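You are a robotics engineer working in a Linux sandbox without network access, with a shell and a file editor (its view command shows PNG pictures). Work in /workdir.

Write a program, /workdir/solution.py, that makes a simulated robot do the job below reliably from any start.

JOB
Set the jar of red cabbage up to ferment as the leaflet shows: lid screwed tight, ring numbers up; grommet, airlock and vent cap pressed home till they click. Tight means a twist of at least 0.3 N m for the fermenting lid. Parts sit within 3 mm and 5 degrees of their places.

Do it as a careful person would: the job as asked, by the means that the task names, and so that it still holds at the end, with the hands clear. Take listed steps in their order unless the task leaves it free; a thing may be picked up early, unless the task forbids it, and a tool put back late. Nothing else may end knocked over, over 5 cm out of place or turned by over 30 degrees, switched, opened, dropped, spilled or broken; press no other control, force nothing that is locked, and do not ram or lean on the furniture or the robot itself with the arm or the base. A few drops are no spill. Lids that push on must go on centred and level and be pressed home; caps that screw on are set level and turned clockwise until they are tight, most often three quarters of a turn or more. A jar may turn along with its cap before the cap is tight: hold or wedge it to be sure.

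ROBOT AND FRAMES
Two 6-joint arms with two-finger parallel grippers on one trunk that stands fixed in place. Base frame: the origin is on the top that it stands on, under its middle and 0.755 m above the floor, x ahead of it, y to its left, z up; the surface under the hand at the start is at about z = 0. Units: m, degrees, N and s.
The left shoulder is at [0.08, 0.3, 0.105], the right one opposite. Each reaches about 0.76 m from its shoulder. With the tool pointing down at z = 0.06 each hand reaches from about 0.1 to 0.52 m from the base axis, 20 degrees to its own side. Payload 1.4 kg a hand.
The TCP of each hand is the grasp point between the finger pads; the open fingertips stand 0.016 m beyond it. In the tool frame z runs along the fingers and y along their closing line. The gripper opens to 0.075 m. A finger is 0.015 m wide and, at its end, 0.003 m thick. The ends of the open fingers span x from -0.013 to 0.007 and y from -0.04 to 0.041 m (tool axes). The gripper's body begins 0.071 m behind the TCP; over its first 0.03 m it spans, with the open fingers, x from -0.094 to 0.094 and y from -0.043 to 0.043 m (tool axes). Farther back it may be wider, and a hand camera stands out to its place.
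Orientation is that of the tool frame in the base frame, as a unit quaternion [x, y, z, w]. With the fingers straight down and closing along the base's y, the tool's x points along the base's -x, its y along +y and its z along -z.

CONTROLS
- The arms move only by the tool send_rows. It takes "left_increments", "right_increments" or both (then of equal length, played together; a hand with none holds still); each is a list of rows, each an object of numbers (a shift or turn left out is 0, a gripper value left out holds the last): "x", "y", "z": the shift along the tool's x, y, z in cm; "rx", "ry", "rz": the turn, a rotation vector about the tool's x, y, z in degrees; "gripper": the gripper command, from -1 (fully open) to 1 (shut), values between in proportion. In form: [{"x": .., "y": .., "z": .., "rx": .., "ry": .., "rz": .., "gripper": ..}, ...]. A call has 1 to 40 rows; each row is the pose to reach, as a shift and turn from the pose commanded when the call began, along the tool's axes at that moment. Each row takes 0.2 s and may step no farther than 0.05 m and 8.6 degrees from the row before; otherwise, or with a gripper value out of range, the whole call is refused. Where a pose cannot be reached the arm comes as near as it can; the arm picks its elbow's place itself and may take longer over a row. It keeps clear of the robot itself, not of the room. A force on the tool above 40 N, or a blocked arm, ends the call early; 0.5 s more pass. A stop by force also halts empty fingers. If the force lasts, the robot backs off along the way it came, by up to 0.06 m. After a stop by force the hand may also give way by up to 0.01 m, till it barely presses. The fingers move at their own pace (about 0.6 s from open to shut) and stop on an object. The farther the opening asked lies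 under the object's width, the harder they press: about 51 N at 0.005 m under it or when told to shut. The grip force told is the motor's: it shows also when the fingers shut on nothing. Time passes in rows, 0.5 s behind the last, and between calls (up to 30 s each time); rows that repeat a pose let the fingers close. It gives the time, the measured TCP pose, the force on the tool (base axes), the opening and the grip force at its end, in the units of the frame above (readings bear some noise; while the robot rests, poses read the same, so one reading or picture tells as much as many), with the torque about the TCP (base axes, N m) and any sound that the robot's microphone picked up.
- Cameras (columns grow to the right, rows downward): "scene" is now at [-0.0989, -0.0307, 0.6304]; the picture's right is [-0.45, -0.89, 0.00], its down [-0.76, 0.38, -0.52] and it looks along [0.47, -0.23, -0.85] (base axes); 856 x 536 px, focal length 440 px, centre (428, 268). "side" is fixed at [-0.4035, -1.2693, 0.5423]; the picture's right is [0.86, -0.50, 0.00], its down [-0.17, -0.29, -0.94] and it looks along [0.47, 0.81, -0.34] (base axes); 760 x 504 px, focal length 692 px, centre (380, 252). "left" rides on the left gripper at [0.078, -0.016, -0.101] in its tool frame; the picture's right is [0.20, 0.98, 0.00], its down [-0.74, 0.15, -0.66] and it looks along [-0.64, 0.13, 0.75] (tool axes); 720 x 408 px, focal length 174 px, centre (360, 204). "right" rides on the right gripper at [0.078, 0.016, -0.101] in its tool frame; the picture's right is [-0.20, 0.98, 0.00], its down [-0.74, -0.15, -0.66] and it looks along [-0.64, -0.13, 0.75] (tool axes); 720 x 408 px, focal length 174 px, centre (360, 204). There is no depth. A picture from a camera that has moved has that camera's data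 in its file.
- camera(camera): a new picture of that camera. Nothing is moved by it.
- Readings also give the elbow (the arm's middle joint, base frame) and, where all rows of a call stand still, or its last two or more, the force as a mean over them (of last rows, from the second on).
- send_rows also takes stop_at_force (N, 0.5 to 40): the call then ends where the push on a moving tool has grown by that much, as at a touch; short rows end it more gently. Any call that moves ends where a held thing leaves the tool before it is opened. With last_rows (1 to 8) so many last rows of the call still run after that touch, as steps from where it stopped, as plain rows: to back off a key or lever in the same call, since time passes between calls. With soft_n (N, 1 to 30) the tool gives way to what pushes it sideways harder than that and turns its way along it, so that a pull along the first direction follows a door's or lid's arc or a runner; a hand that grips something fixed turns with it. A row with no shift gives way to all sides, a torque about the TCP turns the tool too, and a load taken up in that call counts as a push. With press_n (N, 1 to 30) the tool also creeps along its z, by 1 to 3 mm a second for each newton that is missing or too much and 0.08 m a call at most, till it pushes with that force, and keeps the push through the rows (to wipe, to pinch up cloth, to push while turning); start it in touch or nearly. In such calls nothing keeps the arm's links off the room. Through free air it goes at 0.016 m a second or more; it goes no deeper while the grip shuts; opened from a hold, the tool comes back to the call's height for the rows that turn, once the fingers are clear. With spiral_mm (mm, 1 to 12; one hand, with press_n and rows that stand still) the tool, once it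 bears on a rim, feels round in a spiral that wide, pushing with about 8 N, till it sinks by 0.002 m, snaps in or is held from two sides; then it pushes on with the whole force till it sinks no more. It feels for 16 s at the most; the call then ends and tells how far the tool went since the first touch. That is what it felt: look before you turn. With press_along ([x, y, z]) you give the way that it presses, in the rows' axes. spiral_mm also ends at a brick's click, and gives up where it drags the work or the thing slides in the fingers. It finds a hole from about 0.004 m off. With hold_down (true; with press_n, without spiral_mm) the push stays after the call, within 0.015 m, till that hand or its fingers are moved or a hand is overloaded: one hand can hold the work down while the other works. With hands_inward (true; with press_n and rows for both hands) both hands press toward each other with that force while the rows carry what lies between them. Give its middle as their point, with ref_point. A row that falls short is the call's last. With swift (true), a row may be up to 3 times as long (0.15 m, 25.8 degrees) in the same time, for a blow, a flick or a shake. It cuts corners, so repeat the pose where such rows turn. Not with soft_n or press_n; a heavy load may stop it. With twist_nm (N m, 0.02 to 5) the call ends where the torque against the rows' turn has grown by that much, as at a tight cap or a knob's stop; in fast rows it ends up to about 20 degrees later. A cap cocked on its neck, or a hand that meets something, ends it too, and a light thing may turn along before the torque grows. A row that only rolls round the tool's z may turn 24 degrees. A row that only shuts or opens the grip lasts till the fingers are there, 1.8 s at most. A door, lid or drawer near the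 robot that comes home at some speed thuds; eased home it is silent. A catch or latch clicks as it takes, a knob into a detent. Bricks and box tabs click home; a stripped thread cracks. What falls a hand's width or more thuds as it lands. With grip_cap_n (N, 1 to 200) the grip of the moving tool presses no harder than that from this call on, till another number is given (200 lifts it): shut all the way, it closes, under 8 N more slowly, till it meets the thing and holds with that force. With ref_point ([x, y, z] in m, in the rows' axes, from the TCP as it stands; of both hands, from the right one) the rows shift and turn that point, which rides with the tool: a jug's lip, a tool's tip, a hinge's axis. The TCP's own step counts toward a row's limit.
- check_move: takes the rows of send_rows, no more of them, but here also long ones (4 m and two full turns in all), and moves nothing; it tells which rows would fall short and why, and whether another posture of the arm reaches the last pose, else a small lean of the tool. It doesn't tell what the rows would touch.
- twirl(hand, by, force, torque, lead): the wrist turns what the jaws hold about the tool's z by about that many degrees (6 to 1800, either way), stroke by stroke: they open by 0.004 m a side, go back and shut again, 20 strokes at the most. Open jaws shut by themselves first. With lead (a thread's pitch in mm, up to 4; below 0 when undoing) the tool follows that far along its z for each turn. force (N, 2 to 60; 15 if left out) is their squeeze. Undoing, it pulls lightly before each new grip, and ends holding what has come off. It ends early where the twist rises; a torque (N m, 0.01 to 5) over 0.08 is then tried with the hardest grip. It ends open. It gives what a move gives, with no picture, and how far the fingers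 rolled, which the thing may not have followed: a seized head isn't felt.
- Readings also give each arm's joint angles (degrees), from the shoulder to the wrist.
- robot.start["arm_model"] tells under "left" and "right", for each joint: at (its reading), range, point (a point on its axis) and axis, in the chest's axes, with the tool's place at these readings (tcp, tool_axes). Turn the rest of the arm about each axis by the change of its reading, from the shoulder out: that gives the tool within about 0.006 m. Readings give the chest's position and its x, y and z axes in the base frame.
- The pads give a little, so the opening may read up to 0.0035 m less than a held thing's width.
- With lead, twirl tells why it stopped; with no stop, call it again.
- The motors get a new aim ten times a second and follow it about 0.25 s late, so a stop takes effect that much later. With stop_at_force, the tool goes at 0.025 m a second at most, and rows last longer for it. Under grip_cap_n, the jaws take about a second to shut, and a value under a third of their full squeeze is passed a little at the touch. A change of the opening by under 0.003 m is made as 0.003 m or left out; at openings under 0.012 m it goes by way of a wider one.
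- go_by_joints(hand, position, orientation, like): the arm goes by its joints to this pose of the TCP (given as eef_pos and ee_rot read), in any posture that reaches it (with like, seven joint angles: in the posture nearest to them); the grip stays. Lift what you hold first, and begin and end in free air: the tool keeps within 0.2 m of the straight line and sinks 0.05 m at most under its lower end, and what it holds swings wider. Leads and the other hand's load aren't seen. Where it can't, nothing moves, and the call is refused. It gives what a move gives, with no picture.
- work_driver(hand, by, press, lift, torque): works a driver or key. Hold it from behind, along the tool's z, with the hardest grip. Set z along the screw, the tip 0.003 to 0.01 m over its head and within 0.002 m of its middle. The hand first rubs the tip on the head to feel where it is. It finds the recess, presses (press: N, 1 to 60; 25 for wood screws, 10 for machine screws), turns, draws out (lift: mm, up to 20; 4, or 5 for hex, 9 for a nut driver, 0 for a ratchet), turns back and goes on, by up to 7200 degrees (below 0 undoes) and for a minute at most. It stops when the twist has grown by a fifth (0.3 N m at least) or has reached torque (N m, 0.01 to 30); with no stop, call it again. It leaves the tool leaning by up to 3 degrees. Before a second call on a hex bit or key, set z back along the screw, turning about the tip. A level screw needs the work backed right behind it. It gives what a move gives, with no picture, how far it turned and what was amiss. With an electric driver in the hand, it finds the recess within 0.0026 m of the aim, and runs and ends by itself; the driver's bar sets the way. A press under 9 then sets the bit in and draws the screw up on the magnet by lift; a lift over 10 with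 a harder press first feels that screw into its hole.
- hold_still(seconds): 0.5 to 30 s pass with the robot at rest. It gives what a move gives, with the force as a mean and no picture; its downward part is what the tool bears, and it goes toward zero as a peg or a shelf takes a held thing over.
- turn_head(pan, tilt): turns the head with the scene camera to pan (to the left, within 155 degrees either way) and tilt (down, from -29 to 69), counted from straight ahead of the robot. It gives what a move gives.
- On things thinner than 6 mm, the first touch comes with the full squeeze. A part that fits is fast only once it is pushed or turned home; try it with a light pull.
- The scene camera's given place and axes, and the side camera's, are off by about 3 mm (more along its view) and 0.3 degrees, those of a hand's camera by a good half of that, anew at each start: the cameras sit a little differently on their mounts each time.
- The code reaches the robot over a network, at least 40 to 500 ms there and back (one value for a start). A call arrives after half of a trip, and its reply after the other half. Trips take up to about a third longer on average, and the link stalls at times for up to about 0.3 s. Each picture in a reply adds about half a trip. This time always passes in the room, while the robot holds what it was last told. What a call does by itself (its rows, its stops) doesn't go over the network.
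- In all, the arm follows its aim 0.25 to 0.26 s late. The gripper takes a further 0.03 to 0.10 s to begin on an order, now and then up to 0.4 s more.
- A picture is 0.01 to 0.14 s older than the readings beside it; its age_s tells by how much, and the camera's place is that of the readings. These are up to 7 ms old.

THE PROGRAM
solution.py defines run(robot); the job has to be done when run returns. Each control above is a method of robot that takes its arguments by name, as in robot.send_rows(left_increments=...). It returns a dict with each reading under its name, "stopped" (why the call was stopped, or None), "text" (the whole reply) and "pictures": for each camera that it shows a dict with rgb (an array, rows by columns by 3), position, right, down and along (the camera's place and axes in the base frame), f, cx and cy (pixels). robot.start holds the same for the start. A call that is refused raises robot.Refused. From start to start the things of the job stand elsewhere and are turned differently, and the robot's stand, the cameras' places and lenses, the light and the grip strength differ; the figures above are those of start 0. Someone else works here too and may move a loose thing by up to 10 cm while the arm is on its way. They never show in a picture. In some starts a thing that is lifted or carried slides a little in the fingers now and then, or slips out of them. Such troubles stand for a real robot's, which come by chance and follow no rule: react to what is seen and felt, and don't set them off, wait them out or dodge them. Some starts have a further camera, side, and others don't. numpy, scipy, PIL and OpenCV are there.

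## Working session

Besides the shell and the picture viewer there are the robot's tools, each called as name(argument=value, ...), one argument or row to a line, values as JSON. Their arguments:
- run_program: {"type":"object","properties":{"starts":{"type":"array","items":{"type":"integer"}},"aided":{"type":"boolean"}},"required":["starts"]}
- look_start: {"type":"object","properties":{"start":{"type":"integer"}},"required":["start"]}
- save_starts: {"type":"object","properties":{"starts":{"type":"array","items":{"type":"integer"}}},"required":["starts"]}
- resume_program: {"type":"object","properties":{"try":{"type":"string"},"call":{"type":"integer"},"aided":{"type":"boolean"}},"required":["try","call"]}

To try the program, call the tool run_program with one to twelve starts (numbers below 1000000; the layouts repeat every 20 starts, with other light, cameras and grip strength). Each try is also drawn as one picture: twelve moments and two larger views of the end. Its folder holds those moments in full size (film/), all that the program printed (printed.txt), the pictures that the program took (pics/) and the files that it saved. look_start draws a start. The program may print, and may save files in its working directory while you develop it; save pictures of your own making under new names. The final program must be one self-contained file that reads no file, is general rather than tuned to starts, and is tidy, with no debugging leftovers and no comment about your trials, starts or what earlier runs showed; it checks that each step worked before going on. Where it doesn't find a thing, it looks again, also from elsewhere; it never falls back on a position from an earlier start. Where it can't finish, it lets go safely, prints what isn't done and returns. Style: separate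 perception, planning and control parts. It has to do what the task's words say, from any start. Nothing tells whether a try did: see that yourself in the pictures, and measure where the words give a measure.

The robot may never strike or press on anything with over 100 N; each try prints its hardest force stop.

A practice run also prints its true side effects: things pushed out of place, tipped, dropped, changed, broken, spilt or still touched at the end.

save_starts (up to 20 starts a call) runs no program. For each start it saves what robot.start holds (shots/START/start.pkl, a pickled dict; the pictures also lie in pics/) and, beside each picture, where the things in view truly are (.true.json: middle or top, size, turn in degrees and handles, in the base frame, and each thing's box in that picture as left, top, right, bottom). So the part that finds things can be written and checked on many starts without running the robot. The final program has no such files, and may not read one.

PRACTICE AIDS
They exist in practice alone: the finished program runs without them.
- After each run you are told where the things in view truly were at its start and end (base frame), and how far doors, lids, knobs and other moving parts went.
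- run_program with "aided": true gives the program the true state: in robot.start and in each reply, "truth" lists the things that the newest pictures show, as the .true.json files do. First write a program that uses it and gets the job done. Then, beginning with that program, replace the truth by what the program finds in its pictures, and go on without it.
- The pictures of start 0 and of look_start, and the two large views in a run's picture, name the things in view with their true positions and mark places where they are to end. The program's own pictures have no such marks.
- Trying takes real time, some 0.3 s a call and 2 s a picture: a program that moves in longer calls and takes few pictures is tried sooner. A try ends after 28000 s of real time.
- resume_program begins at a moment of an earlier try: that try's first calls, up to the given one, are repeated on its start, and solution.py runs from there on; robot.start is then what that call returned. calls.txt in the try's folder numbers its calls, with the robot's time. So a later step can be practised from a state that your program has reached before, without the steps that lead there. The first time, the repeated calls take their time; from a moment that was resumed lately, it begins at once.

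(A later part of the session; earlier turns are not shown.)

```bash
cd /workdir; cat src/p7_job.py | head -430
```

```text
# ======================================================================================
# The job
# ======================================================================================

FIRST_POSTURE = (0, 0.3, 0.2, 20)
SURVEY = ((25, 0.4, 0.26, 35, 30, -20), (55, 0.22, 0.2, 15, -20), (0, 0.25, 0.2, 16))
SECOND_SURVEY = ((-25, 0.36, 0.24, 32), (5, 0.42, 0.22, 32), (38, 0.42, 0.27, 40, -25, 20), (80, 0.17, 0.22, 18),
                 (25, 0.2, 0.22, 18, 30), (-60, 0.2, 0.22, 18))
HEAD_TURNS = ((0, 60), (-25, 58), (25, 58), (0, 45))
CERTAIN, SURE, LIKELY, PLAUSIBLE, FAINT = 0.65, 0.55, 0.48, 0.4, 0.25
FIRM, LOOSE = spread_of(0.3 * MM, 0.25 * DEG), spread_of(2 * MM, 3 * DEG)
IN_HAND = spread_of(np.array([2, 0.8, 2]) * MM, np.array([1.5, 3, 1.5]) * DEG)
UNTOUCHED = spread_of(0.7 * MM, 0.5 * DEG)
TIGHT, FREE_TWIST = 0.5, 0.15
THREAD = 6 * MM  # How far the lid sinks while it is screwed on.
ATTEMPTS, MOST_GRASPS, MOST_PRESSINGS = 8, 12, 4


class Missing(Trouble):
    """A part is not found from anywhere."""


SNAGS = (Trouble, ArithmeticError, LookupError, ValueError, cv2.error)  # A fit or a plan can also break down.


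class Room:
    """What is known of where the things are, and safe ways for the arms among them."""

    def __init__(self, rig):
        self.rig, self.rng = rig, np.random.default_rng(0)
        trunk = [HEAD_POST] + [PEDESTAL.moved(pose(hand.arm.foot)) for hand in rig.hands.values()]
        self.fixed = [BOARD, HOLDER, CABBAGE, JAR_WALL, *SOCKETS, *BACKDROP, *(b.moved(rig.sight.base) for b in trunk)]
        self.loose, self.handled, self.views, self.clicks_due = {}, set(), [], 0
        self.lookalikes = {part: [] for part in PARTS}
        self.placed = {JAR: Sighting(JAR, home(JAR), FIRM)}

    def solids(self, *but):
        return [sighting.solid for part, sighting in (*self.loose.items(), *self.placed.items())
                if part not in (JAR, *but)]

    def obstacles(self, hand, *but):
        other = self.rig.other(hand)
        held = [other.carried] if other.part and other.part not in but else []
        return self.fixed + self.solids(*but) + held + clearing(other.model, other.q, other.opening)

    def screens(self, part):
        """What may hide a loose part from the cameras."""
        return self.solids(part) + SOCKETS + SCREENS

    def planner(self, step, failed=()):
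        return Planner(self.rig.sight.models, step, self.placed[step.base].T, self.fixed + self.solids(step.part), failed)

    def landmarks(self):
        """The placed parts that show from outside and stay where they are."""
        shown = (LID, RING, GROMMET, AIRLOCK) if LID in self.placed else (JAR,)
        return [self.placed[part] for part in shown if part in self.placed]

    def look(self, camera, picture=None):
        held = [hand.carried for hand in self.rig.hands.values() if hand.part]
        return self.rig.look(camera, self.solids() + held, picture)

    def try_move(self, hand, q):
        """Takes an arm to a posture, round whatever is in the way. Tells whether there was a way."""
        if hand.lost:
            hand.jump(hand.q)
        nodes = route(hand.body, hand.q, q, self.obstacles(hand), self.rng)
        if nodes is not None:
            hand.travel(nodes, (24 if hand.part else 32) * MM)
        return nodes is not None

    def move(self, hand, q):
        if not self.try_move(hand, q):
            raise Trouble(f"the {hand.side} arm finds no free way")

    def park(self, hand):
        q = standing(hand.model, hand.side, *PARKED)
        if np.abs(hand.q - q).max() > 5 * DEG:
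            self.move(hand, q)

    def withdraw(self, hand):
        """Draws a hand away from whatever it is close to."""
        body, obstacles = hand.body, self.obstacles(hand)
        for needed, distance in ((15 * MM, 40 * MM), (15 * MM, 25 * MM), (10 * MM, 25 * MM)):
            close = body.gaps(hand.q, obstacles)[0, :len(obstacles)].min() < needed
            tool = way_out(body, hand.tool, distance, obstacles) if close else None
            if tool is not None:
                hand.glide(tool)

    def take(self, hand, part, hold, width):
        """Shuts the fingers on a part."""
        hand.grip(0, STEP_OF[part].squeeze)
        say("  closed %.1f force %.1f" % (hand.opening / MM, hand.reading("grasp_force")))  # DEV
        if not max(width - (10 if part is GROMMET else 5) * MM, width / 3) < hand.opening < width + 3 * MM:
            hand.grip(width + 12 * MM)
            raise Trouble(f"the fingers did not close on the {part.name}")
        hand.part, hand.hold, hand.width, hand.taken_at = part, hold, width, hand.tool
        del self.loose[part]
        self.handled.add(part)

    def release(self, hand, spare=10 * MM, frame=np.eye(4)):
        """Lets go of a part and notes where that leaves it; the frame takes the world to how the hand sees it."""
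        if hand.load.any():
            hand.ease()
        self.loose[hand.part] = Sighting(hand.part, inverse(frame) @ hand.tool @ hand.hold, LOOSE)
        hand.part = None
        hand.grip(hand.width + spare)

    def set_down(self, hand):
        """Puts a held part on a free spot of the board or, if there is none for it, back where it was."""
        part = hand.part
        way = self.planner(STEP_OF[part]).setting_down(Grasp(hand.side, hand.hold, hand.width))
        tool, spare = (way.tool, way.opening - way.width) if way else (hand.taken_at, 10 * MM)
        say("  setting down at", (tool @ hand.hold)[:3, 3] / MM, (tool @ hand.hold)[:3, 2], "cost", way and way.cost)  # DEV
        self.park(self.rig.other(hand))
        self.move(hand, hand.joints_for(backed(tool, HOVER)))
        hand.glide(backed(tool, 15 * MM), 15 * MM)
        self.look(hand.side)
        hand.glide(backed(tool, -2 * MM), 4 * MM)
        self.release(hand, spare)
        self.loose[part] = Sighting(part, tool @ hand.hold, LOOSE)
        hand.glide(backed(tool, HOVER), 15 * MM)
        self.views = []

    def watch(self, hand, points, line, elevation, hiding=(), keep_clear=()):
        """Brings a hand's camera to where it sees some points well. Tells whether there was such a place."""
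        postures = vantages(hand.model, self.rig.sight.lenses[hand.side], points, line, elevation,
                            [HOLDER, CABBAGE, *hiding], [*self.obstacles(hand), *keep_clear], self.rng)
        return any(self.try_move(hand, q) for q in postures[:5])

    def tour(self, postures):
        """Looks over the table from both hands and from the head."""
        for hand in self.rig.hands.values():
            self.park(self.rig.other(hand))
            for posture in postures:
                q = standing(hand.model, hand.side, *posture)
                free = hand.arm.margin(q) > 2 * DEG and hand.body.gaps(q, self.obstacles(hand)).min() > TRAVEL_GAP
                if free and self.try_move(hand, q):
                    self.views.append(self.look(hand.side))
            self.park(hand)
            self.views.append(self.look(hand.side))
        self.views.append(self.look("scene"))

    def survey(self, start_pictures):
        self.views = [self.look(camera, start_pictures[camera]) for camera in ("scene", *SIDES)]
        for hand in self.rig.hands.values():
            hand.jump(standing(hand.model, hand.side, *FIRST_POSTURE))
        self.tour(SURVEY)
        for part in PARTS:
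            self.spot(part, self.views)

    def spot(self, part, views):
        """Searches the views for a part and notes where it is. Tells how sure that is."""
        self.loose.pop(part, None)
        sighting = search(part, views, self.screens(part), self.lookalikes[part], part in self.handled)
        say("spot", part.name, sighting and tell(sighting))  # DEV
        if sighting is None or sighting.quality < PLAUSIBLE or sighting.match < 0.3:
            return 0.0
        self.loose[part] = sighting
        return sighting.quality

    def close_views(self, points, line, elevation, hiding=(), keep_clear=()):
        """Views of some points from each hand that gets close to them, and from the head."""
        views = []
        for hand in self.rig.hands.values():
            self.park(self.rig.other(hand))
            if self.watch(hand, points, line, elevation, hiding, keep_clear):
                views.append(self.look(hand.side))
        return views + [self.look("scene")]

    def look_closer(self, part):
        """Finds a part anew, with the help of close views of where it is taken to be. A float that
        lies on its side is looked at from an end."""
        known, others = self.loose[part], self.screens(part)
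        line = unit(known.axis * (1, 1, 0)) if part is FLOAT and abs(known.axis[Z]) < 0.5 else None
        earlier = sharpest(self.views, known.place, 2, others) if self.views else []
        views = self.close_views(known.solid.corners, line, (45 if line is None else 35) * DEG, self.solids(part))
        self.views += views
        fits = (examine(part, views + earlier, known.place, others, part in self.handled),
                righted(fit_resting(known, views + earlier, others), known))
        sighting = self.loose[part] = max(fits, key=lambda fit: fit.quality)
        say("closer", len(views), tell(sighting), sighting.ends_told)  # DEV
        if known.aloft and sighting.quality < PLAUSIBLE:
            del self.loose[part]
        elif not known.aloft and sighting.quality < LIKELY and self.spot(part, views) < LIKELY:
            self.loose.pop(part, None)
            self.lookalikes[part].append(known.place)

    def roam(self, part):
        """Looks for a part on the table, from ever more places. Tells how sure it is of what it found."""
        self.views = []
        for postures in (SURVEY, SECOND_SURVEY):
            self.tour(postures)
            quality = self.spot(part, self.views)
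            if quality > SURE:
                break
        return quality

    def find(self, part):
        """Where a loose part is; looks for it again if that isn't known."""
        if part not in self.loose:
            (self.recover if part in self.handled else self.roam)(part)
        if part not in self.loose:
            self.lookalikes[part] = []
            raise Missing(f"the {part.name} is nowhere to be seen")
        return self.loose[part]

    def recover(self, part):
        """Looks for a part that has got out of hand, first in and on the jar. A doubtful sighting there
        counts only if there is no better one on the table."""
        above = Block.drum(0, 0, 50, (100, home(part)[Z, 3] / MM + 50))
        views = self.close_views(apply(home(part), part.shape.corners), None, 32 * DEG, keep_clear=[above])
        sunk = sunk_float(views) if part is FLOAT else None
        sighting = search_jar(part, views, self.screens(part)) if sunk is None else Sighting(FLOAT, sunk, FIRM)
        note("on jar", [sighting]) if sighting else say("  not on the jar")  # DEV
        quality = 1.0 if sunk is not None else sighting.quality if sighting else 0.0
        if quality > CERTAIN or quality > self.roam(part):
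            self.loose[part], self.views = sighting, views

    def engaged(self, step, T):
        return step.engaged(self.placed[step.base].T, T)

    def empty_hands(self):
        """Makes both hands let go safely, whatever they were about, and parks them."""
        for hand in sorted(self.rig.hands.values(), key=lambda hand: hand.part is None):
            if hand.load.any():
                hand.ease()
            if hand.part:
                hand.grip(0, STEP_OF[hand.part].squeeze)
                if hand.opening < min(2.5 * MM, hand.width / 3):
                    say("  LOST", hand.part.name)  # DEV
                    hand.part = None
                elif self.engaged(STEP_OF[hand.part], hand.carried.T):
                    self.release(hand)
            self.withdraw(hand)
            if hand.part:
                self.set_down(hand)
            self.park(hand)


class Pick:
    """Takes hold of a loose part, so that it can be put in its place."""

    def __init__(self, room, step, failed):
        self.room, self.step, self.part, self.failed = room, step, step.part, failed
        self.views = []

    def plan(self):
        """Gives a grasp and where the part goes with it. Before any detour, and where the sighting
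        or the part's top is in doubt, it is looked at from close by."""
        room, part = self.room, self.part
        if len(self.failed) >= MOST_GRASPS:
            raise Trouble(f"no way of taking the {part.name} has worked")
        known = room.find(part)
        doubtful = 0 < known.quality < SURE or (part in FACES and not known.ends_told and known.axis[Z] < 0.5)
        grasp = None if doubtful else room.planner(self.step, self.failed).transfer(known.T)
        if grasp is None and len(self.views) < 2:
            room.look_closer(part)
            self.views = sharpest(room.views, room.find(part).place, 2, room.screens(part))
        plan = (grasp, "home") if grasp else room.planner(self.step, self.failed).plan(room.find(part).T)
        if plan is None and self.failed:
            self.failed.clear()
            plan = room.planner(self.step).plan(room.find(part).T)
        if plan is None:
            del room.loose[part]
            raise Trouble(f"no hand can take the {part.name}")
        say("grasp", {"home": "direct", "down": "SHIFT", "over": "OVER"}[plan[1]], plan[0].side, "lean %.0f width %.0f cost %.1f" % (np.arctan2(-plan[0].hold[0, 2], -plan[0].hold[2, 2]) / DEG, plan[0].width / MM, plan[0].cost))  # DEV
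        return plan

    def check(self, hand):
        """Looks at the part again. Gives its sighting, or None if it does not lie as it was thought to."""
        room = self.room
        known, others = room.loose[self.part], room.screens(self.part)
        view = room.look(hand.side)
        earlier = (self.views or room.views) and sharpest(self.views or room.views, known.place, 2, others)
        sighting = look_over(known, view, earlier, others)
        note("look", [sighting]) if sighting else say("  gone", view.n, truly(self.part))  # DEV
        found = sighting is not None and sighting.quality > PLAUSIBLE
        if found:
            room.loose[self.part] = sighting
            if norm(sighting.place - known.place) < 12 * MM and angle_between(sighting.axis, known.axis) < 20 * DEG:
                self.views.append(view)
                return sighting
        self.views, room.views = [], [view, room.look("scene")]
        if not found and known.aloft:
            del room.loose[self.part]
        elif not found:
            room.spot(self.part, room.views)
        return None

    def aim(self, hand, hold, sighting, tool):
        """The tool's pose for the part as it is now seen: tilted with it, unless that crowds the hand."""
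        tilted, pads = tool_for(sighting.seen, hold, tool), [(0, 0, 10 * MM)]
        shifted = pose((apply(tilted, pads) - apply(tool, pads))[0]) @ tool
        costs = hand.body.cost(np.array([[tilted], [shifted]]), self.room.obstacles(hand, self.part), *CRAMPED)
        return shifted if costs[1] + 1 < costs[0] else tilted

    def approach(self, hand, grasp):
        """Brings open fingers round the part. Gives its pose as the hand sees it, or None if it has moved."""
        room = self.room
        hand.spread(grasp.opening)
        room.move(hand, hand.joints_for(backed(grasp.tool, HOVER)))
        sighting = self.check(hand)
        if sighting is None:
            return None
        better = best_grasp(hand.side, hand.model, grasp.hold, grasp.width, sighting.solid,
                            room.obstacles(hand, self.part), CRAMPED, self.failed[:-1])
        if not np.isfinite(better.cost):
            return None
        self.failed[-1] = better
        hand.spread(better.opening)
        tool = tool_for(sighting.seen, grasp.hold, better.tool)
        if angle_between(tool[:3, Y], grasp.tool[:3, Y]) > 12 * DEG:
            room.move(hand, hand.joints_for(backed(better.tool, HOVER)))
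        top = sighting.solid.corners[:, Z].max() - apply(better.tool, FINGERTIP)[:, Z].min()
        hand.glide(backed(tool, top + 8 * MM), 15 * MM)
        for last in (False, True):
            sighting = self.check(hand)
            if sighting is None:
                hand.glide(backed(tool, HOVER), 15 * MM)
                return None
            tool = self.aim(hand, grasp.hold, sighting, tool)
            if last:
                hand.reach(tool, (0.7, 0.6, 1.0), 0.9 * MM)
            else:
                hand.glide(backed(tool, 1 * MM))
            say("  at grasp", in_tool(hand.tool, tool))  # DEV
            if norm((inverse(tool) @ hand.tool)[:3, 3] * (1, 0.5, 1)) > (4 if last else 12) * MM:
                raise Trouble(f"the fingers do not get round the {self.part.name}")
        return sighting.seen

    def seize(self, grasp):
        """Takes hold of the part. Gives the hand, or None if the part has moved."""
        hand = self.room.rig.hands[grasp.side]
        self.failed.append(grasp)
        seen = self.approach(hand, grasp)
        if seen is None:
            self.failed.pop()
            return None
        hold, across_axis = inverse(hand.tool) @ seen, np.allclose(pinched(grasp.hold), grasp.hold)
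        self.room.take(hand, self.part, pinched(hold) if across_axis else hold, grasp.width)
        return hand

    def hand_over(self, giver):
        """Has the other hand take the part in mid-air, and gives that hand."""
        room, part = self.room, self.part
        grasp = room.planner(self.step).meeting(Grasp(giver.side, giver.hold, giver.width))
        if grasp is None:
            raise Trouble(f"the hands find no place to pass the {part.name}")
        say("  meeting at", (grasp.tool @ grasp.hold)[:3, 3] / MM, (grasp.tool @ grasp.hold)[:3, 2], "cost", grasp.cost)  # DEV
        room.move(giver, giver.joints_for(grasp.offer))
        room.views, self.views = [], [room.look(giver.side)]
        room.loose[part] = Sighting(part, giver.carried.T, LOOSE)
        try:
            for _ in range(3):
                taker = self.seize(grasp)
                if part not in room.loose:
                    break
        finally:
            room.loose.pop(part, None)
        if taker is None:
            raise Trouble(f"the {part.name} could not be passed to the other hand")
        giver.part = None
        giver.grip(giver.width + 12 * MM)
        giver.glide(giver.tool @ DRAWN_BACK)
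        return taker

    def run(self):
        """Gives the hand that holds the part: lifted, unless it sits on its base already."""
        room = self.room
        for _ in range(7):
            grasp, way = self.plan()
            room.park(room.rig.hands[opposite(grasp.side)])
            hand = self.seize(grasp)
            if hand is None:
                continue
            if not (way == "home" and room.engaged(self.step, hand.carried.T)):
                hand.glide(backed(hand.tool, HOVER - 10 * MM), 12 * MM)
            if way != "down":
                return hand if way == "home" else self.hand_over(hand)
            room.set_down(hand)
            self.views = []
        raise Trouble(f"the {self.part.name} could not be approached")


class Work:
    """A hand at work on a part on the jar, while the other hand's camera watches from the side."""

    def __init__(self, room, step, hand):
        self.room, self.step, self.hand, self.part = room, step, hand, step.part
        self.watcher, self.frame, self.like = "scene", np.eye(4), hand.tool

    @property
    def base_pose(self):
        """The pose of what the part goes on, as this hand sees it."""
        return self.frame @ self.room.placed[self.step.base].T

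    @property
    def axis(self):
        return self.base_pose[:3, Z]

    @property
    def foot(self):
        """The middle of the part's lower end in the tool frame."""
        return apply(self.hand.hold, [(0, 0, -self.part.shape.height / 2)])[0]

    @property
    def offset(self):
        return self.step.offset(self.base_pose, self.hand.tool @ self.hand.hold)

    def tool_at(self, height):
        return tool_for(self.step.goal(self.base_pose, height), self.hand.hold, self.like)

    def post_watcher(self):
        """Brings the free hand's camera to the side of the work; failing that, the head has to watch."""
        room, step, hand = self.room, self.step, self.hand
        tools = np.array([self.tool_at(h) for h in (step.entry, deepest(step, hand.hold), step.entry + 30 * MM)])
        postures = [q for q in hand.model.joints_for(tools) if hand.arm.margin(q) > 0] + [hand.q]
        radius = min(self.part.shape.radius, step.base.shape.radius)
        height, around = grid(np.array([-30, 0, 0, 25]) * MM - self.part.shape.height / 2, TURNS[::9])
        points = apply(step.goal(self.base_pose, step.entry), Shape.revolve(np.c_[radius + 0 * height, height], around))
        line = unit(np.cross(UP, (tools[0] @ hand.model.lens())[:3, 3]))
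        watcher = room.rig.other(hand)
        posted = room.watch(watcher, points, line, 22 * DEG, hand.model.blocks(postures[0], hand.opening),
                            [block for q in postures for block in clearing(hand.model, q, hand.opening)])
        self.watcher = watcher.side if posted else "scene"
        say("  watcher", self.watcher)  # DEV

    def gauge(self, guess, *less_likely):
```

```bash
cd /workdir; sed -n 431,848p src/p7_job.py
```

```text
        """Measures the part, and the plate if that is its base, against the jar from both cameras."""
        room = self.room
        views, marks = [room.look(self.hand.side), room.look(self.watcher)], room.landmarks()
        aiming = self.step.base is PLATE and not room.engaged(self.step, inverse(self.frame) @ guess.T)
        if aiming:
            marks.append(room.placed[PLATE])
        others = room.solids(self.part, *[mark.part for mark in marks])
        fits = [gauge(start, marks, views, others) for start in (guess, *less_likely)]
        sighting, *marks = max(fits, key=lambda fit: fit[0].quality + 0.08 * (fit is fits[0]))
        note("measure" if guess.held else "inspect", [sighting, *marks], guess.T if guess.held else None)  # DEV
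        self.frame = sighting.seen @ inverse(sighting.T)
        if aiming:
            room.placed[PLATE] = bedded(PLATE, marks[-1].T)
        return sighting

    def locate(self):
        """Measures the part where it has been left."""
        room = self.room
        left = Sighting(self.part, room.loose[self.part].T, LOOSE)
        sighting = self.gauge(bedded(self.part, left.T), left) if self.step.finish == "loose" else self.gauge(left)
        room.loose[self.part] = sighting
        sunk = sunk_float(sighting.views) if self.part is FLOAT else None
        if sunk is not None:
            return Sighting(FLOAT, sunk, FIRM)
        if sighting.quality < (FAINT if self.part is PLATE else PLAUSIBLE):
            del room.loose[self.part]
            raise Trouble(f"the {self.part.name} is not where it was left")
        return sighting

    def poise(self, tool, tolerance):
        """Settles the part's foot where it would be with the tool at a pose; its height matters less."""
        hand = self.hand
        q = hand.joints_for(tool)
        rates = hand.arm.jacobian(hand.model.chain(q), apply(tool, [self.foot])[0])
        measure = np.r_[np.diag([1, 1, 0.4]) @ rates[:3], 0.015 * rates[3:5]]
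        hand.settle(q, measure, tolerance, 4)
        say("  poised", measure @ (q - hand.q) / MM)  # DEV

    def stroke(self, tools, forces):
        """Takes the tool through some poses, bearing with a force at the part's foot in each."""
        hand = self.hand
        shares = np.arange(1, 4 * len(tools) + 1) / 4
        ends = np.r_[[hand.q], hand.joints_for(np.array(tools))]
        path, forces = (np.transpose([np.interp(shares, np.arange(len(ends)), column) for column in table.T])
                        for table in (ends, np.r_[[np.zeros(3)], forces]))
        hand.follow(path, hand.model.torques(path, self.foot, forces))

    def push(self, force):
        """Presses the part along its base's axis."""
        hand = self.hand
        hand.press(hand.joints_for(self.tool_at(self.offset[Z])), self.foot, -force * self.axis)
        say("  pushed %.0f" % force, self.offset / MM, hand.reading("wrist_force"), "open %.1f" % (hand.opening / MM), truly(self.part))  # DEV

    def click(self):
        """Pushes ever harder till the part has clicked, and all under it that had come loose."""
        for force in np.arange(7, strength(self.hand.model, self.hand.tool, self.foot) + 0.1, 3):
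            self.push(force)
            if self.room.rig.clicks >= self.room.clicks_due:
                break
        self.push(4)


class Pressing(Work):
    """Presses home, with the fingertips on its top, a part that sits on its base."""

    def __init__(self, room, step, failed):
        top = along_axis(room.loose[step.part].place * UP, UP)
        plan = plan_pressing(room.rig.sight.models, step, top, room.fixed + room.solids(step.part, step.base), failed)
        if plan is None:
            raise Trouble(f"the {step.part.name} cannot be pressed")
        say("pressing", plan.side, "lean %.0f cost %.1f" % (np.arctan2(-plan.hold[0, 2], -plan.hold[2, 2]) / DEG, plan.cost))  # DEV
        super().__init__(room, step, room.rig.hands[plan.side])
        self.hand.hold, self.like = plan.hold, plan.tool
        failed.append(plan)

    def run(self):
        room, hand, step = self.room, self.hand, self.step
        room.park(room.rig.other(hand))
        hand.spread(step.crown)
        room.move(hand, hand.joints_for(backed(self.like, 20 * MM)))
        self.post_watcher()
        hand.glide(backed(self.like, 7 * MM))
        sighting = self.locate()
        if not room.engaged(step, sighting.T):
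            raise Trouble(f"the {self.part.name} does not sit right to be pressed")
        height = step.offset(self.base_pose, sighting.seen)[Z]
        hand.glide(self.tool_at(height + 3 * MM))
        self.poise(self.tool_at(height + 3 * MM), 0.8 * MM)
        self.stroke([self.tool_at(height), self.tool_at(height - 2 * MM)], np.outer((0, -4), self.axis))
        if step.finish == "click":
            self.click()
        hand.ease()
        hand.glide(backed(hand.tool, 18 * MM))
        hand.grip(40 * MM)


class Fitting(Work):
    """Brings a held part home and lets it go."""

    def __init__(self, room, step, hand):
        super().__init__(room, step, hand)
        self.slant = np.clip(2.5 * MM / abs(step.bore), 3 * DEG, 10 * DEG)

    @property
    def engaged(self):
        return self.step.engaged(self.base_pose, self.hand.tool @ self.hand.hold)

    def measure(self, untouched=False):
        """Finds how the part lies in the hand and where its base is. A part that has gone in untouched
        can hardly have moved in the hand, and may be hidden."""
        hand = self.hand
        untouched = untouched or (self.step.finish == "drop" and self.engaged)
        cov = in_axes_of(hand.tool) @ (UNTOUCHED if untouched else IN_HAND) @ in_axes_of(hand.tool).T
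        held = self.gauge(Sighting(self.part, hand.tool @ (hand.hold if untouched else pinched(hand.hold)), cov, held=True))
        if held.quality > FAINT:
            hand.hold = inverse(hand.tool) @ held.seen
        elif not untouched:
            raise Trouble(f"the {self.part.name} is not seen in the hand")
        say("  offset", self.offset / MM, "entry", self.step.entry / MM, "tilt %.1f" % (angle_between(held.axis, UP) / DEG))  # DEV

    def carry(self):
        """Brings the part over its base, anew if it turns out to have slid in the fingers."""
        room, step, hand = self.room, self.step, self.hand
        for _ in range(3):
            planned = hand.hold
            self.like, cost = best_placing(hand.model, step, planned, self.base_pose, room.fixed + room.solids())
            if not np.isfinite(cost):
                break
            above = hand.model.joints_for(np.array([self.tool_at(step.entry + gap * MM) for gap in (26, 20, 14)]))
            room.park(room.rig.other(hand))
            room.move(hand, above[(hand.arm.margin(above) > 2 * DEG).argmax()])
            self.post_watcher()
            self.measure()
            if angle_between(planned[:3, Z], hand.hold[:3, Z]) < 7 * DEG:
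                return
        raise Trouble(f"the {self.part.name} cannot be put in as it is held")

    def sides(self):
        """The sides toward which the arm can dip the part, best first."""
        hand, axis, tool = self.hand, self.axis, self.tool_at(self.step.entry)
        closing = unit(tool[:3, Y] - axis * (tool[:3, Y] @ axis))
        around = TURNS[::9]
        lows = np.outer(np.cos(around), closing) + np.outer(np.sin(around), np.cross(axis, closing))
        tools = np.array([[slanted(tool, self.foot, axis, low, self.slant, 0)] for low in lows])
        cost = Body(hand.model, hand.opening).cost(tools, self.room.obstacles(hand), -1 * MM) + 2 * np.abs(np.sin(around))
        return list(lows[np.argsort(cost)][:np.isfinite(cost).sum()])

    def try_straight(self):
        """Lowers the part as it is to sit."""
        step = self.step
        self.hand.glide(self.tool_at(step.entry + 4 * MM), 6 * MM)
        self.poise(self.tool_at(step.entry + 3 * MM), 1 * MM)
        self.measure()
        self.poise(self.tool_at(step.entry + 3 * MM), min(0.35 * step.play, 0.7 * MM))
        force = 0 if step.finish == "drop" else 2
        self.stroke([self.tool_at(step.entry - depth * MM) for depth in (2, 8 - force)], np.outer((0, -force), self.axis))

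    def try_slanted(self, low):
        """Dips one side of the part past the rim, draws it against the wall there and rights it."""
        step, dip = self.step, abs(self.step.bore) * np.sin(self.slant)
        aside = np.sign(step.bore) * (step.play + 1.5 * MM)

        def tool(height, slant, shift):
            return slanted(self.tool_at(step.entry + height), self.foot, self.axis, low, slant, shift)

        self.hand.glide(tool(dip + 3 * MM, self.slant, aside), 6 * MM)
        self.measure()
        self.poise(tool(dip + 2 * MM, self.slant, aside), 0.7 * MM)
        down, across = -self.axis, -np.sign(step.bore) * low
        self.stroke([tool(-1.5 * MM, self.slant, aside), tool(-2.5 * MM, self.slant, -aside),
                     tool(-4 * MM, 0.3 * self.slant, -0.5 * aside), tool(-6 * MM, 0, 0)],
                    [1.0 * down, 1.5 * down + 2 * across, 3 * down + 1.5 * across, 3 * down])

    def enter(self):
        """Lowers the part till it overlaps its base; where it catches on the rim, lifts it and aims anew.
        A close fit is entered at a slant, but on the jar only if need be, since that jolts what lies in it."""
        hand, step = self.hand, self.step
        sides, straight_tries = self.sides()[:4], 3 if step.base is JAR else 2 * (step.play > 1.5 * MM)
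        for low in [None] * straight_tries + sides + [None] + sides:
            if low is None:
                self.try_straight()
            else:
                self.try_slanted(low)
            say("  lowered", low, self.offset / MM, hand.reading("wrist_force"))  # DEV
            self.measure()
            if self.engaged:
                return
            if self.offset[Z] < step.seat - 6 * MM:
                break
            hand.ease()
            hand.glide(backed(hand.tool, max(step.entry - self.offset[Z], 0) + 6 * MM))
        raise Trouble(f"the {self.part.name} does not go in")

    def centre(self):
        """Lowers a part that nothing guides, again till it is in the middle. The weight takes the plate along."""
        hand, lowest = self.hand, deepest(self.step, self.hand.hold)
        if self.part is WEIGHT:
            self.room.placed[PLATE] = Sighting(PLATE, home(PLATE), LOOSE)
        for tolerance in np.array([2.5] if self.part is PLATE else [1.2, 1.4, 1.6, 1.8]) * MM:
            hand.glide(self.tool_at(lowest + 3 * MM), 5 * MM)
            self.measure(self.part is PLATE)
            self.poise(self.tool_at(lowest + 2 * MM), 0.5 * MM)
            self.stroke([self.tool_at(lowest - 1.5 * MM)], [-self.axis])
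            self.measure(self.part is PLATE)
            if norm(self.offset[:2]) < tolerance:
                break

    def aim_drop(self):
        """Holds a part that is to drop into its place as deep as the fingers can, and in the very middle."""
        lowest = deepest(self.step, self.hand.hold)
        for tolerance in np.array([0.6, 0.7, 0.8, 0.9, 1.1, 1.3]) * MM:
            self.poise(self.tool_at(lowest), 0.4 * MM)
            self.measure()
            middle = (inverse(self.base_pose) @ self.hand.tool @ self.hand.hold)[:2, 3]
            if norm(middle) < tolerance and norm(self.offset[:2]) < tolerance + 0.5 * MM:
                break

    def seat(self):
        """Takes a guided part down till it bears."""
        bearing, height = self.step.seat + THREAD * (self.step.finish == "screw"), self.offset[Z]
        self.hand.glide(self.tool_at(np.clip(bearing - 2 * MM, height - 15 * MM, height)), 5 * MM)
        self.push(3)
        self.push(5)
        self.measure()

    def strokes(self, sense):
        """Turns the lid on and on (clockwise for a sense of -1), gripping anew where the wrist can go no
        farther. The hand gives way to where the jar holds the lid. After each move it yields how far that went
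        and the twist against it, less that of free running."""
        hand, room, twists = self.hand, self.room, [FREE_TWIST]

        def swung(tool, angles):
            return self.base_pose @ turn(Z, angles) @ inverse(self.base_pose) @ tool

        def free(direction):
            angles = direction * np.arange(0, 44) * 5 * DEG
            tools = np.stack([swung(self.tool_at(h), angles[1:]) for h in (self.step.seat, self.offset[Z])], 1)
            body, obstacles = Body(hand.model, hand.width + 10 * MM), room.obstacles(hand, LID)
            able = np.isfinite(body.cost(tools, obstacles, least_margin=3.5 * DEG))
            able[:2] |= able[2] & np.isfinite(body.cost(tools[:2], obstacles, -2 * MM, DEG))
            return angles[:np.logical_and.accumulate(able).sum() + 1]

        for _ in range(10):
            start, frame = hand.tool, self.frame
            self.like = start
            before, gone, span, twist = hand.q, 0.0, abs(free(sense)[-1]), 0.0
            while gone < span - DEG:
                step = min(span - gone, (19.5 if twist < 0.08 else 5 if twist < 0.22 else 2) * DEG)
                path = []
                for angle in gone + np.linspace(0, step, int(step / (7 * DEG)) + 2)[1:]:
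                    self.like = swung(start, sense * angle)
                    path.append(hand.joints_for(self.tool_at(self.offset[Z] - 0.3 * MM)))
                hand.follow(np.array(path), hand.model.torques(np.array(path), self.foot, -4 * UP), before, 0)
                before, gone = path[-1], gone + step
                self.frame = pose(0.5 * self.base_pose[:3, :2] @ self.offset[:2]) @ self.frame
                twists.append(-sense * hand.twist(self.base_pose[:3, 3]))
                twist = twists[-1] - np.clip(np.percentile(twists, 35), 0.05, 0.25)
                say("  turned %.0f lag %.1f twist %.2f net %.2f" % (gone / DEG, difference(hand.tool, self.like)[5] / DEG, twists[-1], twist), self.offset / MM, hand.reading("wrist_force"))  # DEV
                yield step, twist
            room.release(hand, frame=self.frame)
            self.like = hand.tool
            tools = swung(self.tool_at(self.offset[Z]), free(-sense))
            tools = pose(np.linspace(0, (frame - self.frame)[:3, 3], len(tools))) @ tools
            self.frame = frame
            hand.follow(hand.joints_for(tools))
            hand.reach(tools[-1], (1, 1, 1), 1.2 * MM)
            hand.grip(0, 5)
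            room.take(hand, LID, inverse(hand.tool) @ self.frame @ room.loose[LID].T, hand.width)
            self.measure()

    def screw(self, task):
        """Turns the lid till it is tight. If it binds early, it is cocked: then it is turned back and started anew."""
        self.room.park(self.room.rig.other(self.hand))
        self.watcher = "scene"
        for _ in range(3):
            before = 0.0
            for step, twist in self.strokes(-1):
                task.turned += step
                if twist > TIGHT and before > TIGHT / 3:
                    break
                before = twist
            else:
                break
            if task.turned > 240 * DEG:
                task.tight = True
                return
            for step, _ in self.strokes(1):
                task.turned -= step
                if task.turned < -60 * DEG:
                    break
            task.turned = 0.0
        raise Trouble("the lid does not get tight")

    def run(self, task):
        if self.engaged:
            self.post_watcher()
            self.measure()
        else:
            self.carry()
            self.enter()
        if self.step.finish == "loose":
            self.centre()
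        elif self.step.finish == "drop":
            self.aim_drop()
        else:
            self.seat()
        if self.step.finish == "screw":
            self.screw(task)
        if self.part is AIRLOCK:
            self.click()
        self.room.release(self.hand, (10 if self.step.finish in ("loose", "screw") else 20) * MM, self.frame)
        self.room.withdraw(self.hand)
        if self.step.finish == "screw":
            self.post_watcher()


class Task:
    """One step of the leaflet. It is taken up from wherever its part is, till it is seen to be done."""

    def __init__(self, room, step):
        self.room, self.step, self.part = room, step, step.part
        self.turned, self.tight = 0.0, False
        self.grasps, self.pressings = [], []
        if step.finish == "click":
            room.clicks_due = max(room.clicks_due, room.rig.clicks) + 1

    @property
    def fast(self):
        """Whether the part has been made fast, as far as it has to be."""
        clicked = self.room.rig.clicks >= self.room.clicks_due
        return {"click": clicked, "screw": self.tight}.get(self.step.finish, True)

    def check_place(self, sighting, attempt):
        """Raises Trouble unless the part is seen in its place. One that has clicked or is tight can be nowhere else."""
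        miss = sighting.place - home(self.part)[:3, 3]
        slack = 3 * MM if self.part in (WEIGHT, RING) else 4.5 * MM
        aside = min(slack, (1.6 + 0.3 * attempt) * MM) if self.part is WEIGHT else slack
        tilt = angle_between(sighting.axis, UP)
        say("  ended", miss / MM, "tilt %.1f" % (tilt / DEG), "fast", self.fast)  # DEV
        if norm(miss[:2]) > aside or abs(miss[Z]) > slack or tilt > max(4.5 * DEG, 0.6 * slack / self.part.shape.radius):
            raise Trouble(f"the {self.part.name} is not in its place")

    def put_in(self):
        """Does what is left to do to the part, and gives a sighting of it after that."""
        room, step = self.room, self.step
        known, work = room.find(self.part), None
        engaged = room.engaged(step, known.T)
        if engaged and step.finish == "drop" and known.place[Z] < home(self.part)[Z, 3] + 4 * MM:
            return known
        if not (engaged and step.finish in ("click", "set")):
            work = Fitting(room, step, Pick(room, step, self.grasps).run())
            work.run(self)
        if work is None or not self.fast:
            work = Pressing(room, step, self.pressings)
            work.run()
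        return work.locate()

    def attempt(self, number):
        room, step = self.room, self.step
        if number:
            room.empty_hands()
            if step.finish == "drop" and self.part in room.loose and room.loose[self.part].aloft:
                del room.loose[self.part]
        self.check_place(self.put_in(), number)
        if step is LEAFLET[-1]:
            room.empty_hands()
        if not self.fast and len(self.pressings) < MOST_PRESSINGS:
            raise Trouble(f"the {self.part.name} did not click")
        if not self.fast:
            print(f"The {self.part.name} is in its place and was pressed hard, but no click was heard.")
            room.clicks_due = room.rig.clicks
        seen = room.loose.pop(self.part)
        room.placed[self.part] = bedded(PLATE, seen.T) if self.part is PLATE else Sighting(self.part, home(self.part), FIRM)

    def run(self):
        missed = 0
        for number in range(ATTEMPTS):
            try:
                return self.attempt(number)
            except SNAGS as trouble:
                say("TROUBLE", trouble, truly(self.part), "" if isinstance(trouble, Trouble) else __import__("traceback").format_exc())  # DEV
                missed += isinstance(trouble, Missing)
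                if number == ATTEMPTS - 1 or missed == 2:
                    raise


def prepare(robot):
    """Finds the board, if need be with the head turned, and then the parts."""
    rig = Rig(robot)
    pictures = dict(robot.start["pictures"])
    for pan, tilt in HEAD_TURNS:
        if rig.sight.anchor(pictures["scene"]):
            room = Room(rig)
            begin(room)  # DEV
            room.survey(pictures)
            return room
        rig.call("turn_head", pan=pan, tilt=tilt)
        pictures["scene"] = rig.picture("scene")
    raise Trouble("the board is nowhere to be seen")


def run(robot):
    room, to_do = None, list(LEAFLET)
    try:
        room = prepare(robot)
        to_do = [step for step in to_do if step.part not in room.placed]  # DEV
        while to_do:
            mark(to_do[0])  # DEV
            Task(room, to_do[0]).run()
            to_do.pop(0)
    except SNAGS as trouble:
        print(f"Not done: {', '.join(step.part.name for step in to_do)} ({trouble})")
    try:
        if room:
            room.empty_hands()
    except SNAGS as trouble:
        print(f"The hands are not clear: {trouble}")
    finish()  # DEV
```

```bash
cd /workdir; cat src/p6_control.py
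```

```text
# ======================================================================================
# Control
# ======================================================================================

FRICTION = np.array([0.25, 0.45, 0.55, 0.37, 0.42, 0.25]) * DEG
SCATTER = np.array([0.13, 0.16, 0.25, 0.16, 0.11, 0.13]) * DEG
ROWS_PER_CALL = 40


class Trouble(Exception):
    """A step did not go as planned."""


class Interrupted(Trouble):
    """The robot ended a move early."""


class Hand:
    """Moves one arm. Its joints are soft and stick, so each is aimed ahead of where it is to go by
    a lead that is learnt on the way, and forces are made by aiming the joints farther still."""

    def __init__(self, rig, side, arm):
        self.rig, self.side, self.arm = rig, side, arm
        self.aim, self.lost = self.q, True
        self.bias, self.way, self.load = np.zeros((3, 6))
        self.part = self.hold = self.width = self.taken_at = None

    def reading(self, name):
        return self.rig.readings[f"{self.side}_{name}"]

    @property
    def q(self):
        return self.arm.joints_for(pose(self.reading("eef_pos"), Rotation.from_quat(self.reading("ee_rot")).as_matrix()))

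    @property
    def opening(self):
        return self.reading("grip_width")

    @property
    def model(self):
        return self.rig.sight.models[self.side]

    @property
    def tool(self):
        return self.model.tool(self.q)

    @property
    def body(self):
        return Body(self.model, self.opening, self.part and Solid(self.part.shape, self.hold))

    @property
    def carried(self):
        return Solid(self.part.shape, self.tool @ self.hold)

    def twist(self, point):
        """The torque about the vertical through a point, anticlockwise, that acts on the hand."""
        return (self.reading("moment") + np.cross(self.tool[:3, 3] - point, self.reading("wrist_force")))[2]

    def jump(self, q):
        """Goes to a posture by the robot's own planner, which makes the aim exactly known."""
        T = self.arm.forward(q)
        self.rig.call("go_by_joints", hand=self.side, position=T[:3, 3].tolist(),
                      orientation=Rotation.from_matrix(T[:3, :3]).as_quat().tolist())
        self.way = np.sign(q - self.aim) * (np.abs(q - self.aim) > 3 * FRICTION)
        self.aim, self.lost = q, False

    def send(self, aims, gripper=None, **options):
        """Plays joint aims as rows."""
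        aims = subdivided(self.arm, np.r_[[self.aim], np.clip(aims, self.arm.low + 0.2 * DEG, self.arm.high - 0.2 * DEG)])
        for first in range(0, len(aims), ROWS_PER_CALL):
            part = aims[first:first + ROWS_PER_CALL]
            steps = inverse(self.arm.forward(self.aim)) @ self.arm.forward(part)
            values = np.c_[steps[:, :3, 3] * 100, spin_vector(steps[:, :3, :3]) / DEG]
            rows = [dict(zip(("x", "y", "z", "rx", "ry", "rz"), row)) for row in values.tolist()]
            if gripper is not None:
                rows = [dict(row, gripper=gripper) for row in rows]
            reply = self.rig.call("send_rows", **{f"{self.side}_increments": rows}, **options)
            self.aim = part[-1]
            why = reply["stopped"] or next((key for key in reply if "approached as far" in key), None)
            if why:
                self.aim, self.way, self.load, self.lost = self.q + self.bias, np.zeros(6), np.zeros(6), True
                raise Interrupted(why)

    def follow(self, path, loads=0.0, since=None, rest=1):
        """Passes through the postures of a path, one a row, with extra joint torques if given."""
        loads = np.broadcast_to(loads, path.shape)
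        bearing = self.model.torques(path, np.zeros(3), UP * (self.part.weight if self.part else 0))
        aims = []
        for step, q, load in zip(np.diff(path, axis=0, prepend=[self.q if since is None else since]), path, loads + bearing):
            self.way = np.clip(self.way + step / (0.02 * DEG), -1, 1)
            aims.append(q + self.bias + FRICTION * self.way + load / STIFFNESS)
        self.load = loads[-1]
        self.send(np.array(aims + aims[-1:] * rest))

    def travel(self, nodes, stride=30 * MM):
        """Goes through free air from posture to posture and learns the joints' leads from where they end."""
        self.follow(np.concatenate([paced(self.arm, a, b, stride) for a, b in zip(nodes, nodes[1:])]))
        self.bias += 0.35 * np.clip(nodes[-1] - self.q, -DEG, DEG) * (np.abs(self.way) > 0.99)

    def joints_for(self, T):
        q = self.model.joints_for(T)
        if np.min(self.arm.margin(q)) < 0.5 * DEG:
            raise Trouble("a pose is out of the arm's reach")
        return q

    def glide(self, T, stride=10 * MM):
        """Takes the tool to a pose along a straight line."""
        self.follow(self.joints_for(straight(self.tool, T, stride)))

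    def settle(self, q, measure, tolerance, tries=6):
        """Corrects the posture till its error, as the rows of the measure weigh it, is within the
        tolerance. Every move scatters, so only the joints that help most are moved."""
        for _ in range(tries):
            now = self.q
            error = measure @ (q - now)
            if norm(error) < tolerance:
                return True
            options = []
            for chosen in np.transpose(grid(*[(False, True)] * 6))[1:]:
                step = np.zeros(6)
                rates, damping = measure[:, chosen], (0.012 ** 2) * np.eye(chosen.sum())
                step[chosen] = np.linalg.solve(rates.T @ rates + damping, rates.T @ error)
                cost = error @ (error - measure @ step) + ((measure * SCATTER * chosen) ** 2).sum()
                options.append((cost if self.arm.margin(now + step) > DEG else np.inf, step))
            step = min(options, key=lambda option: option[0])[1]
            self.shift(step)
            miss = np.clip(now + step - self.q, -DEG, DEG) * (step != 0)
            self.bias += 0.65 * miss - 0.4 * np.clip(miss, -1.5 * SCATTER, 1.5 * SCATTER)
        return norm(measure @ (q - self.q)) < tolerance

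    def shift(self, step, rows=1):
        """Turns some joints a little and leaves the others at ease where they stick."""
        self.way = np.sign(step)
        self.follow(self.q + np.linspace(0, step, rows + int(np.abs(step).sum() / (3 * DEG)) + 1)[1:], rest=0)

    def reach(self, T, weights, tolerance):
        """Settles the tool at a pose; the weights are for its errors along its own axes."""
        q = self.joints_for(T)
        rates = self.arm.jacobian(self.model.chain(q), T[:3, 3])
        return self.settle(q, np.r_[(T[:3, :3] * weights).T @ rates[:3], 0.02 * rates[3:]], tolerance, 4)

    def press(self, q, point, force):
        """Pushes from a posture with a force at a point of the tool frame; the force changes gradually."""
        load = self.model.torques(q, point, force)
        change = difference(*self.arm.forward(np.array([q + load / STIFFNESS, self.aim])))
        rows = int(max(norm(change[:3]) / (12 * MM), norm(change[3:]) / (3 * DEG))) + 2
        shares = np.arange(1, rows + 1)[:, None] / rows
        before = self.aim - self.bias - FRICTION * self.way - self.load / STIFFNESS
        self.way = np.zeros(6)
        self.follow(before + shares * (q - before), self.load + shares * (load - self.load), before)

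    def ease(self):
        """Takes all force off, where the arm stands."""
        q = self.q + self.bias
        self.way, self.load = np.zeros((2, 6))
        self.send(paced(self.arm, self.aim, q, 20 * MM))

    def grip(self, opening, force=200):
        """Moves the fingers to an opening; they stop on what is between them with at most that force."""
        command = float(np.clip(1 - 2 * opening / FULL_OPENING, -1, 1))
        self.send(np.array([self.aim] * 3), command, grip_cap_n=force)

    def spread(self, opening):
        """Sets empty fingers to an opening, unless they have it."""
        if abs(self.opening - opening) > 1.5 * MM:
            self.grip(opening)


class Rig:
    """The robot: its latest readings, its two hands, its cameras, and how many fits it has heard
    click home and not pop out again."""

    def __init__(self, robot):
        self.robot, self.readings, self.clicks = robot, robot.start, 0
        chest = np.round(robot.start["chest position"], 3)
        arms = {side: Arm(robot.start["arm_model"][side], chest) for side in SIDES}
        self.sight = Sight(arms, robot.start["pictures"])
        self.hands = {side: Hand(self, side, arms[side]) for side in SIDES}

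    def other(self, hand):
        return next(other for other in self.hands.values() if other is not hand)

    def call(self, control, **arguments):
        try:
            reply = getattr(self.robot, control)(**arguments)
        except self.robot.Refused as refusal:
            raise Trouble(f"{control} was refused: {refusal}")
        if "clock" in reply:
            self.readings = reply
        heard = str(reply.get("heard"))
        self.clicks += heard.count("snap") + heard.count("click") - heard.count("pop")
        return reply

    def picture(self, camera):
        return self.call("camera", camera=camera)["pictures"][camera]

    def look(self, camera, things=(), picture=None):
        return self.sight.view(camera, picture or self.picture(camera),
                               {side: hand.q for side, hand in self.hands.items()},
                               {side: hand.opening for side, hand in self.hands.items()}, things)
```

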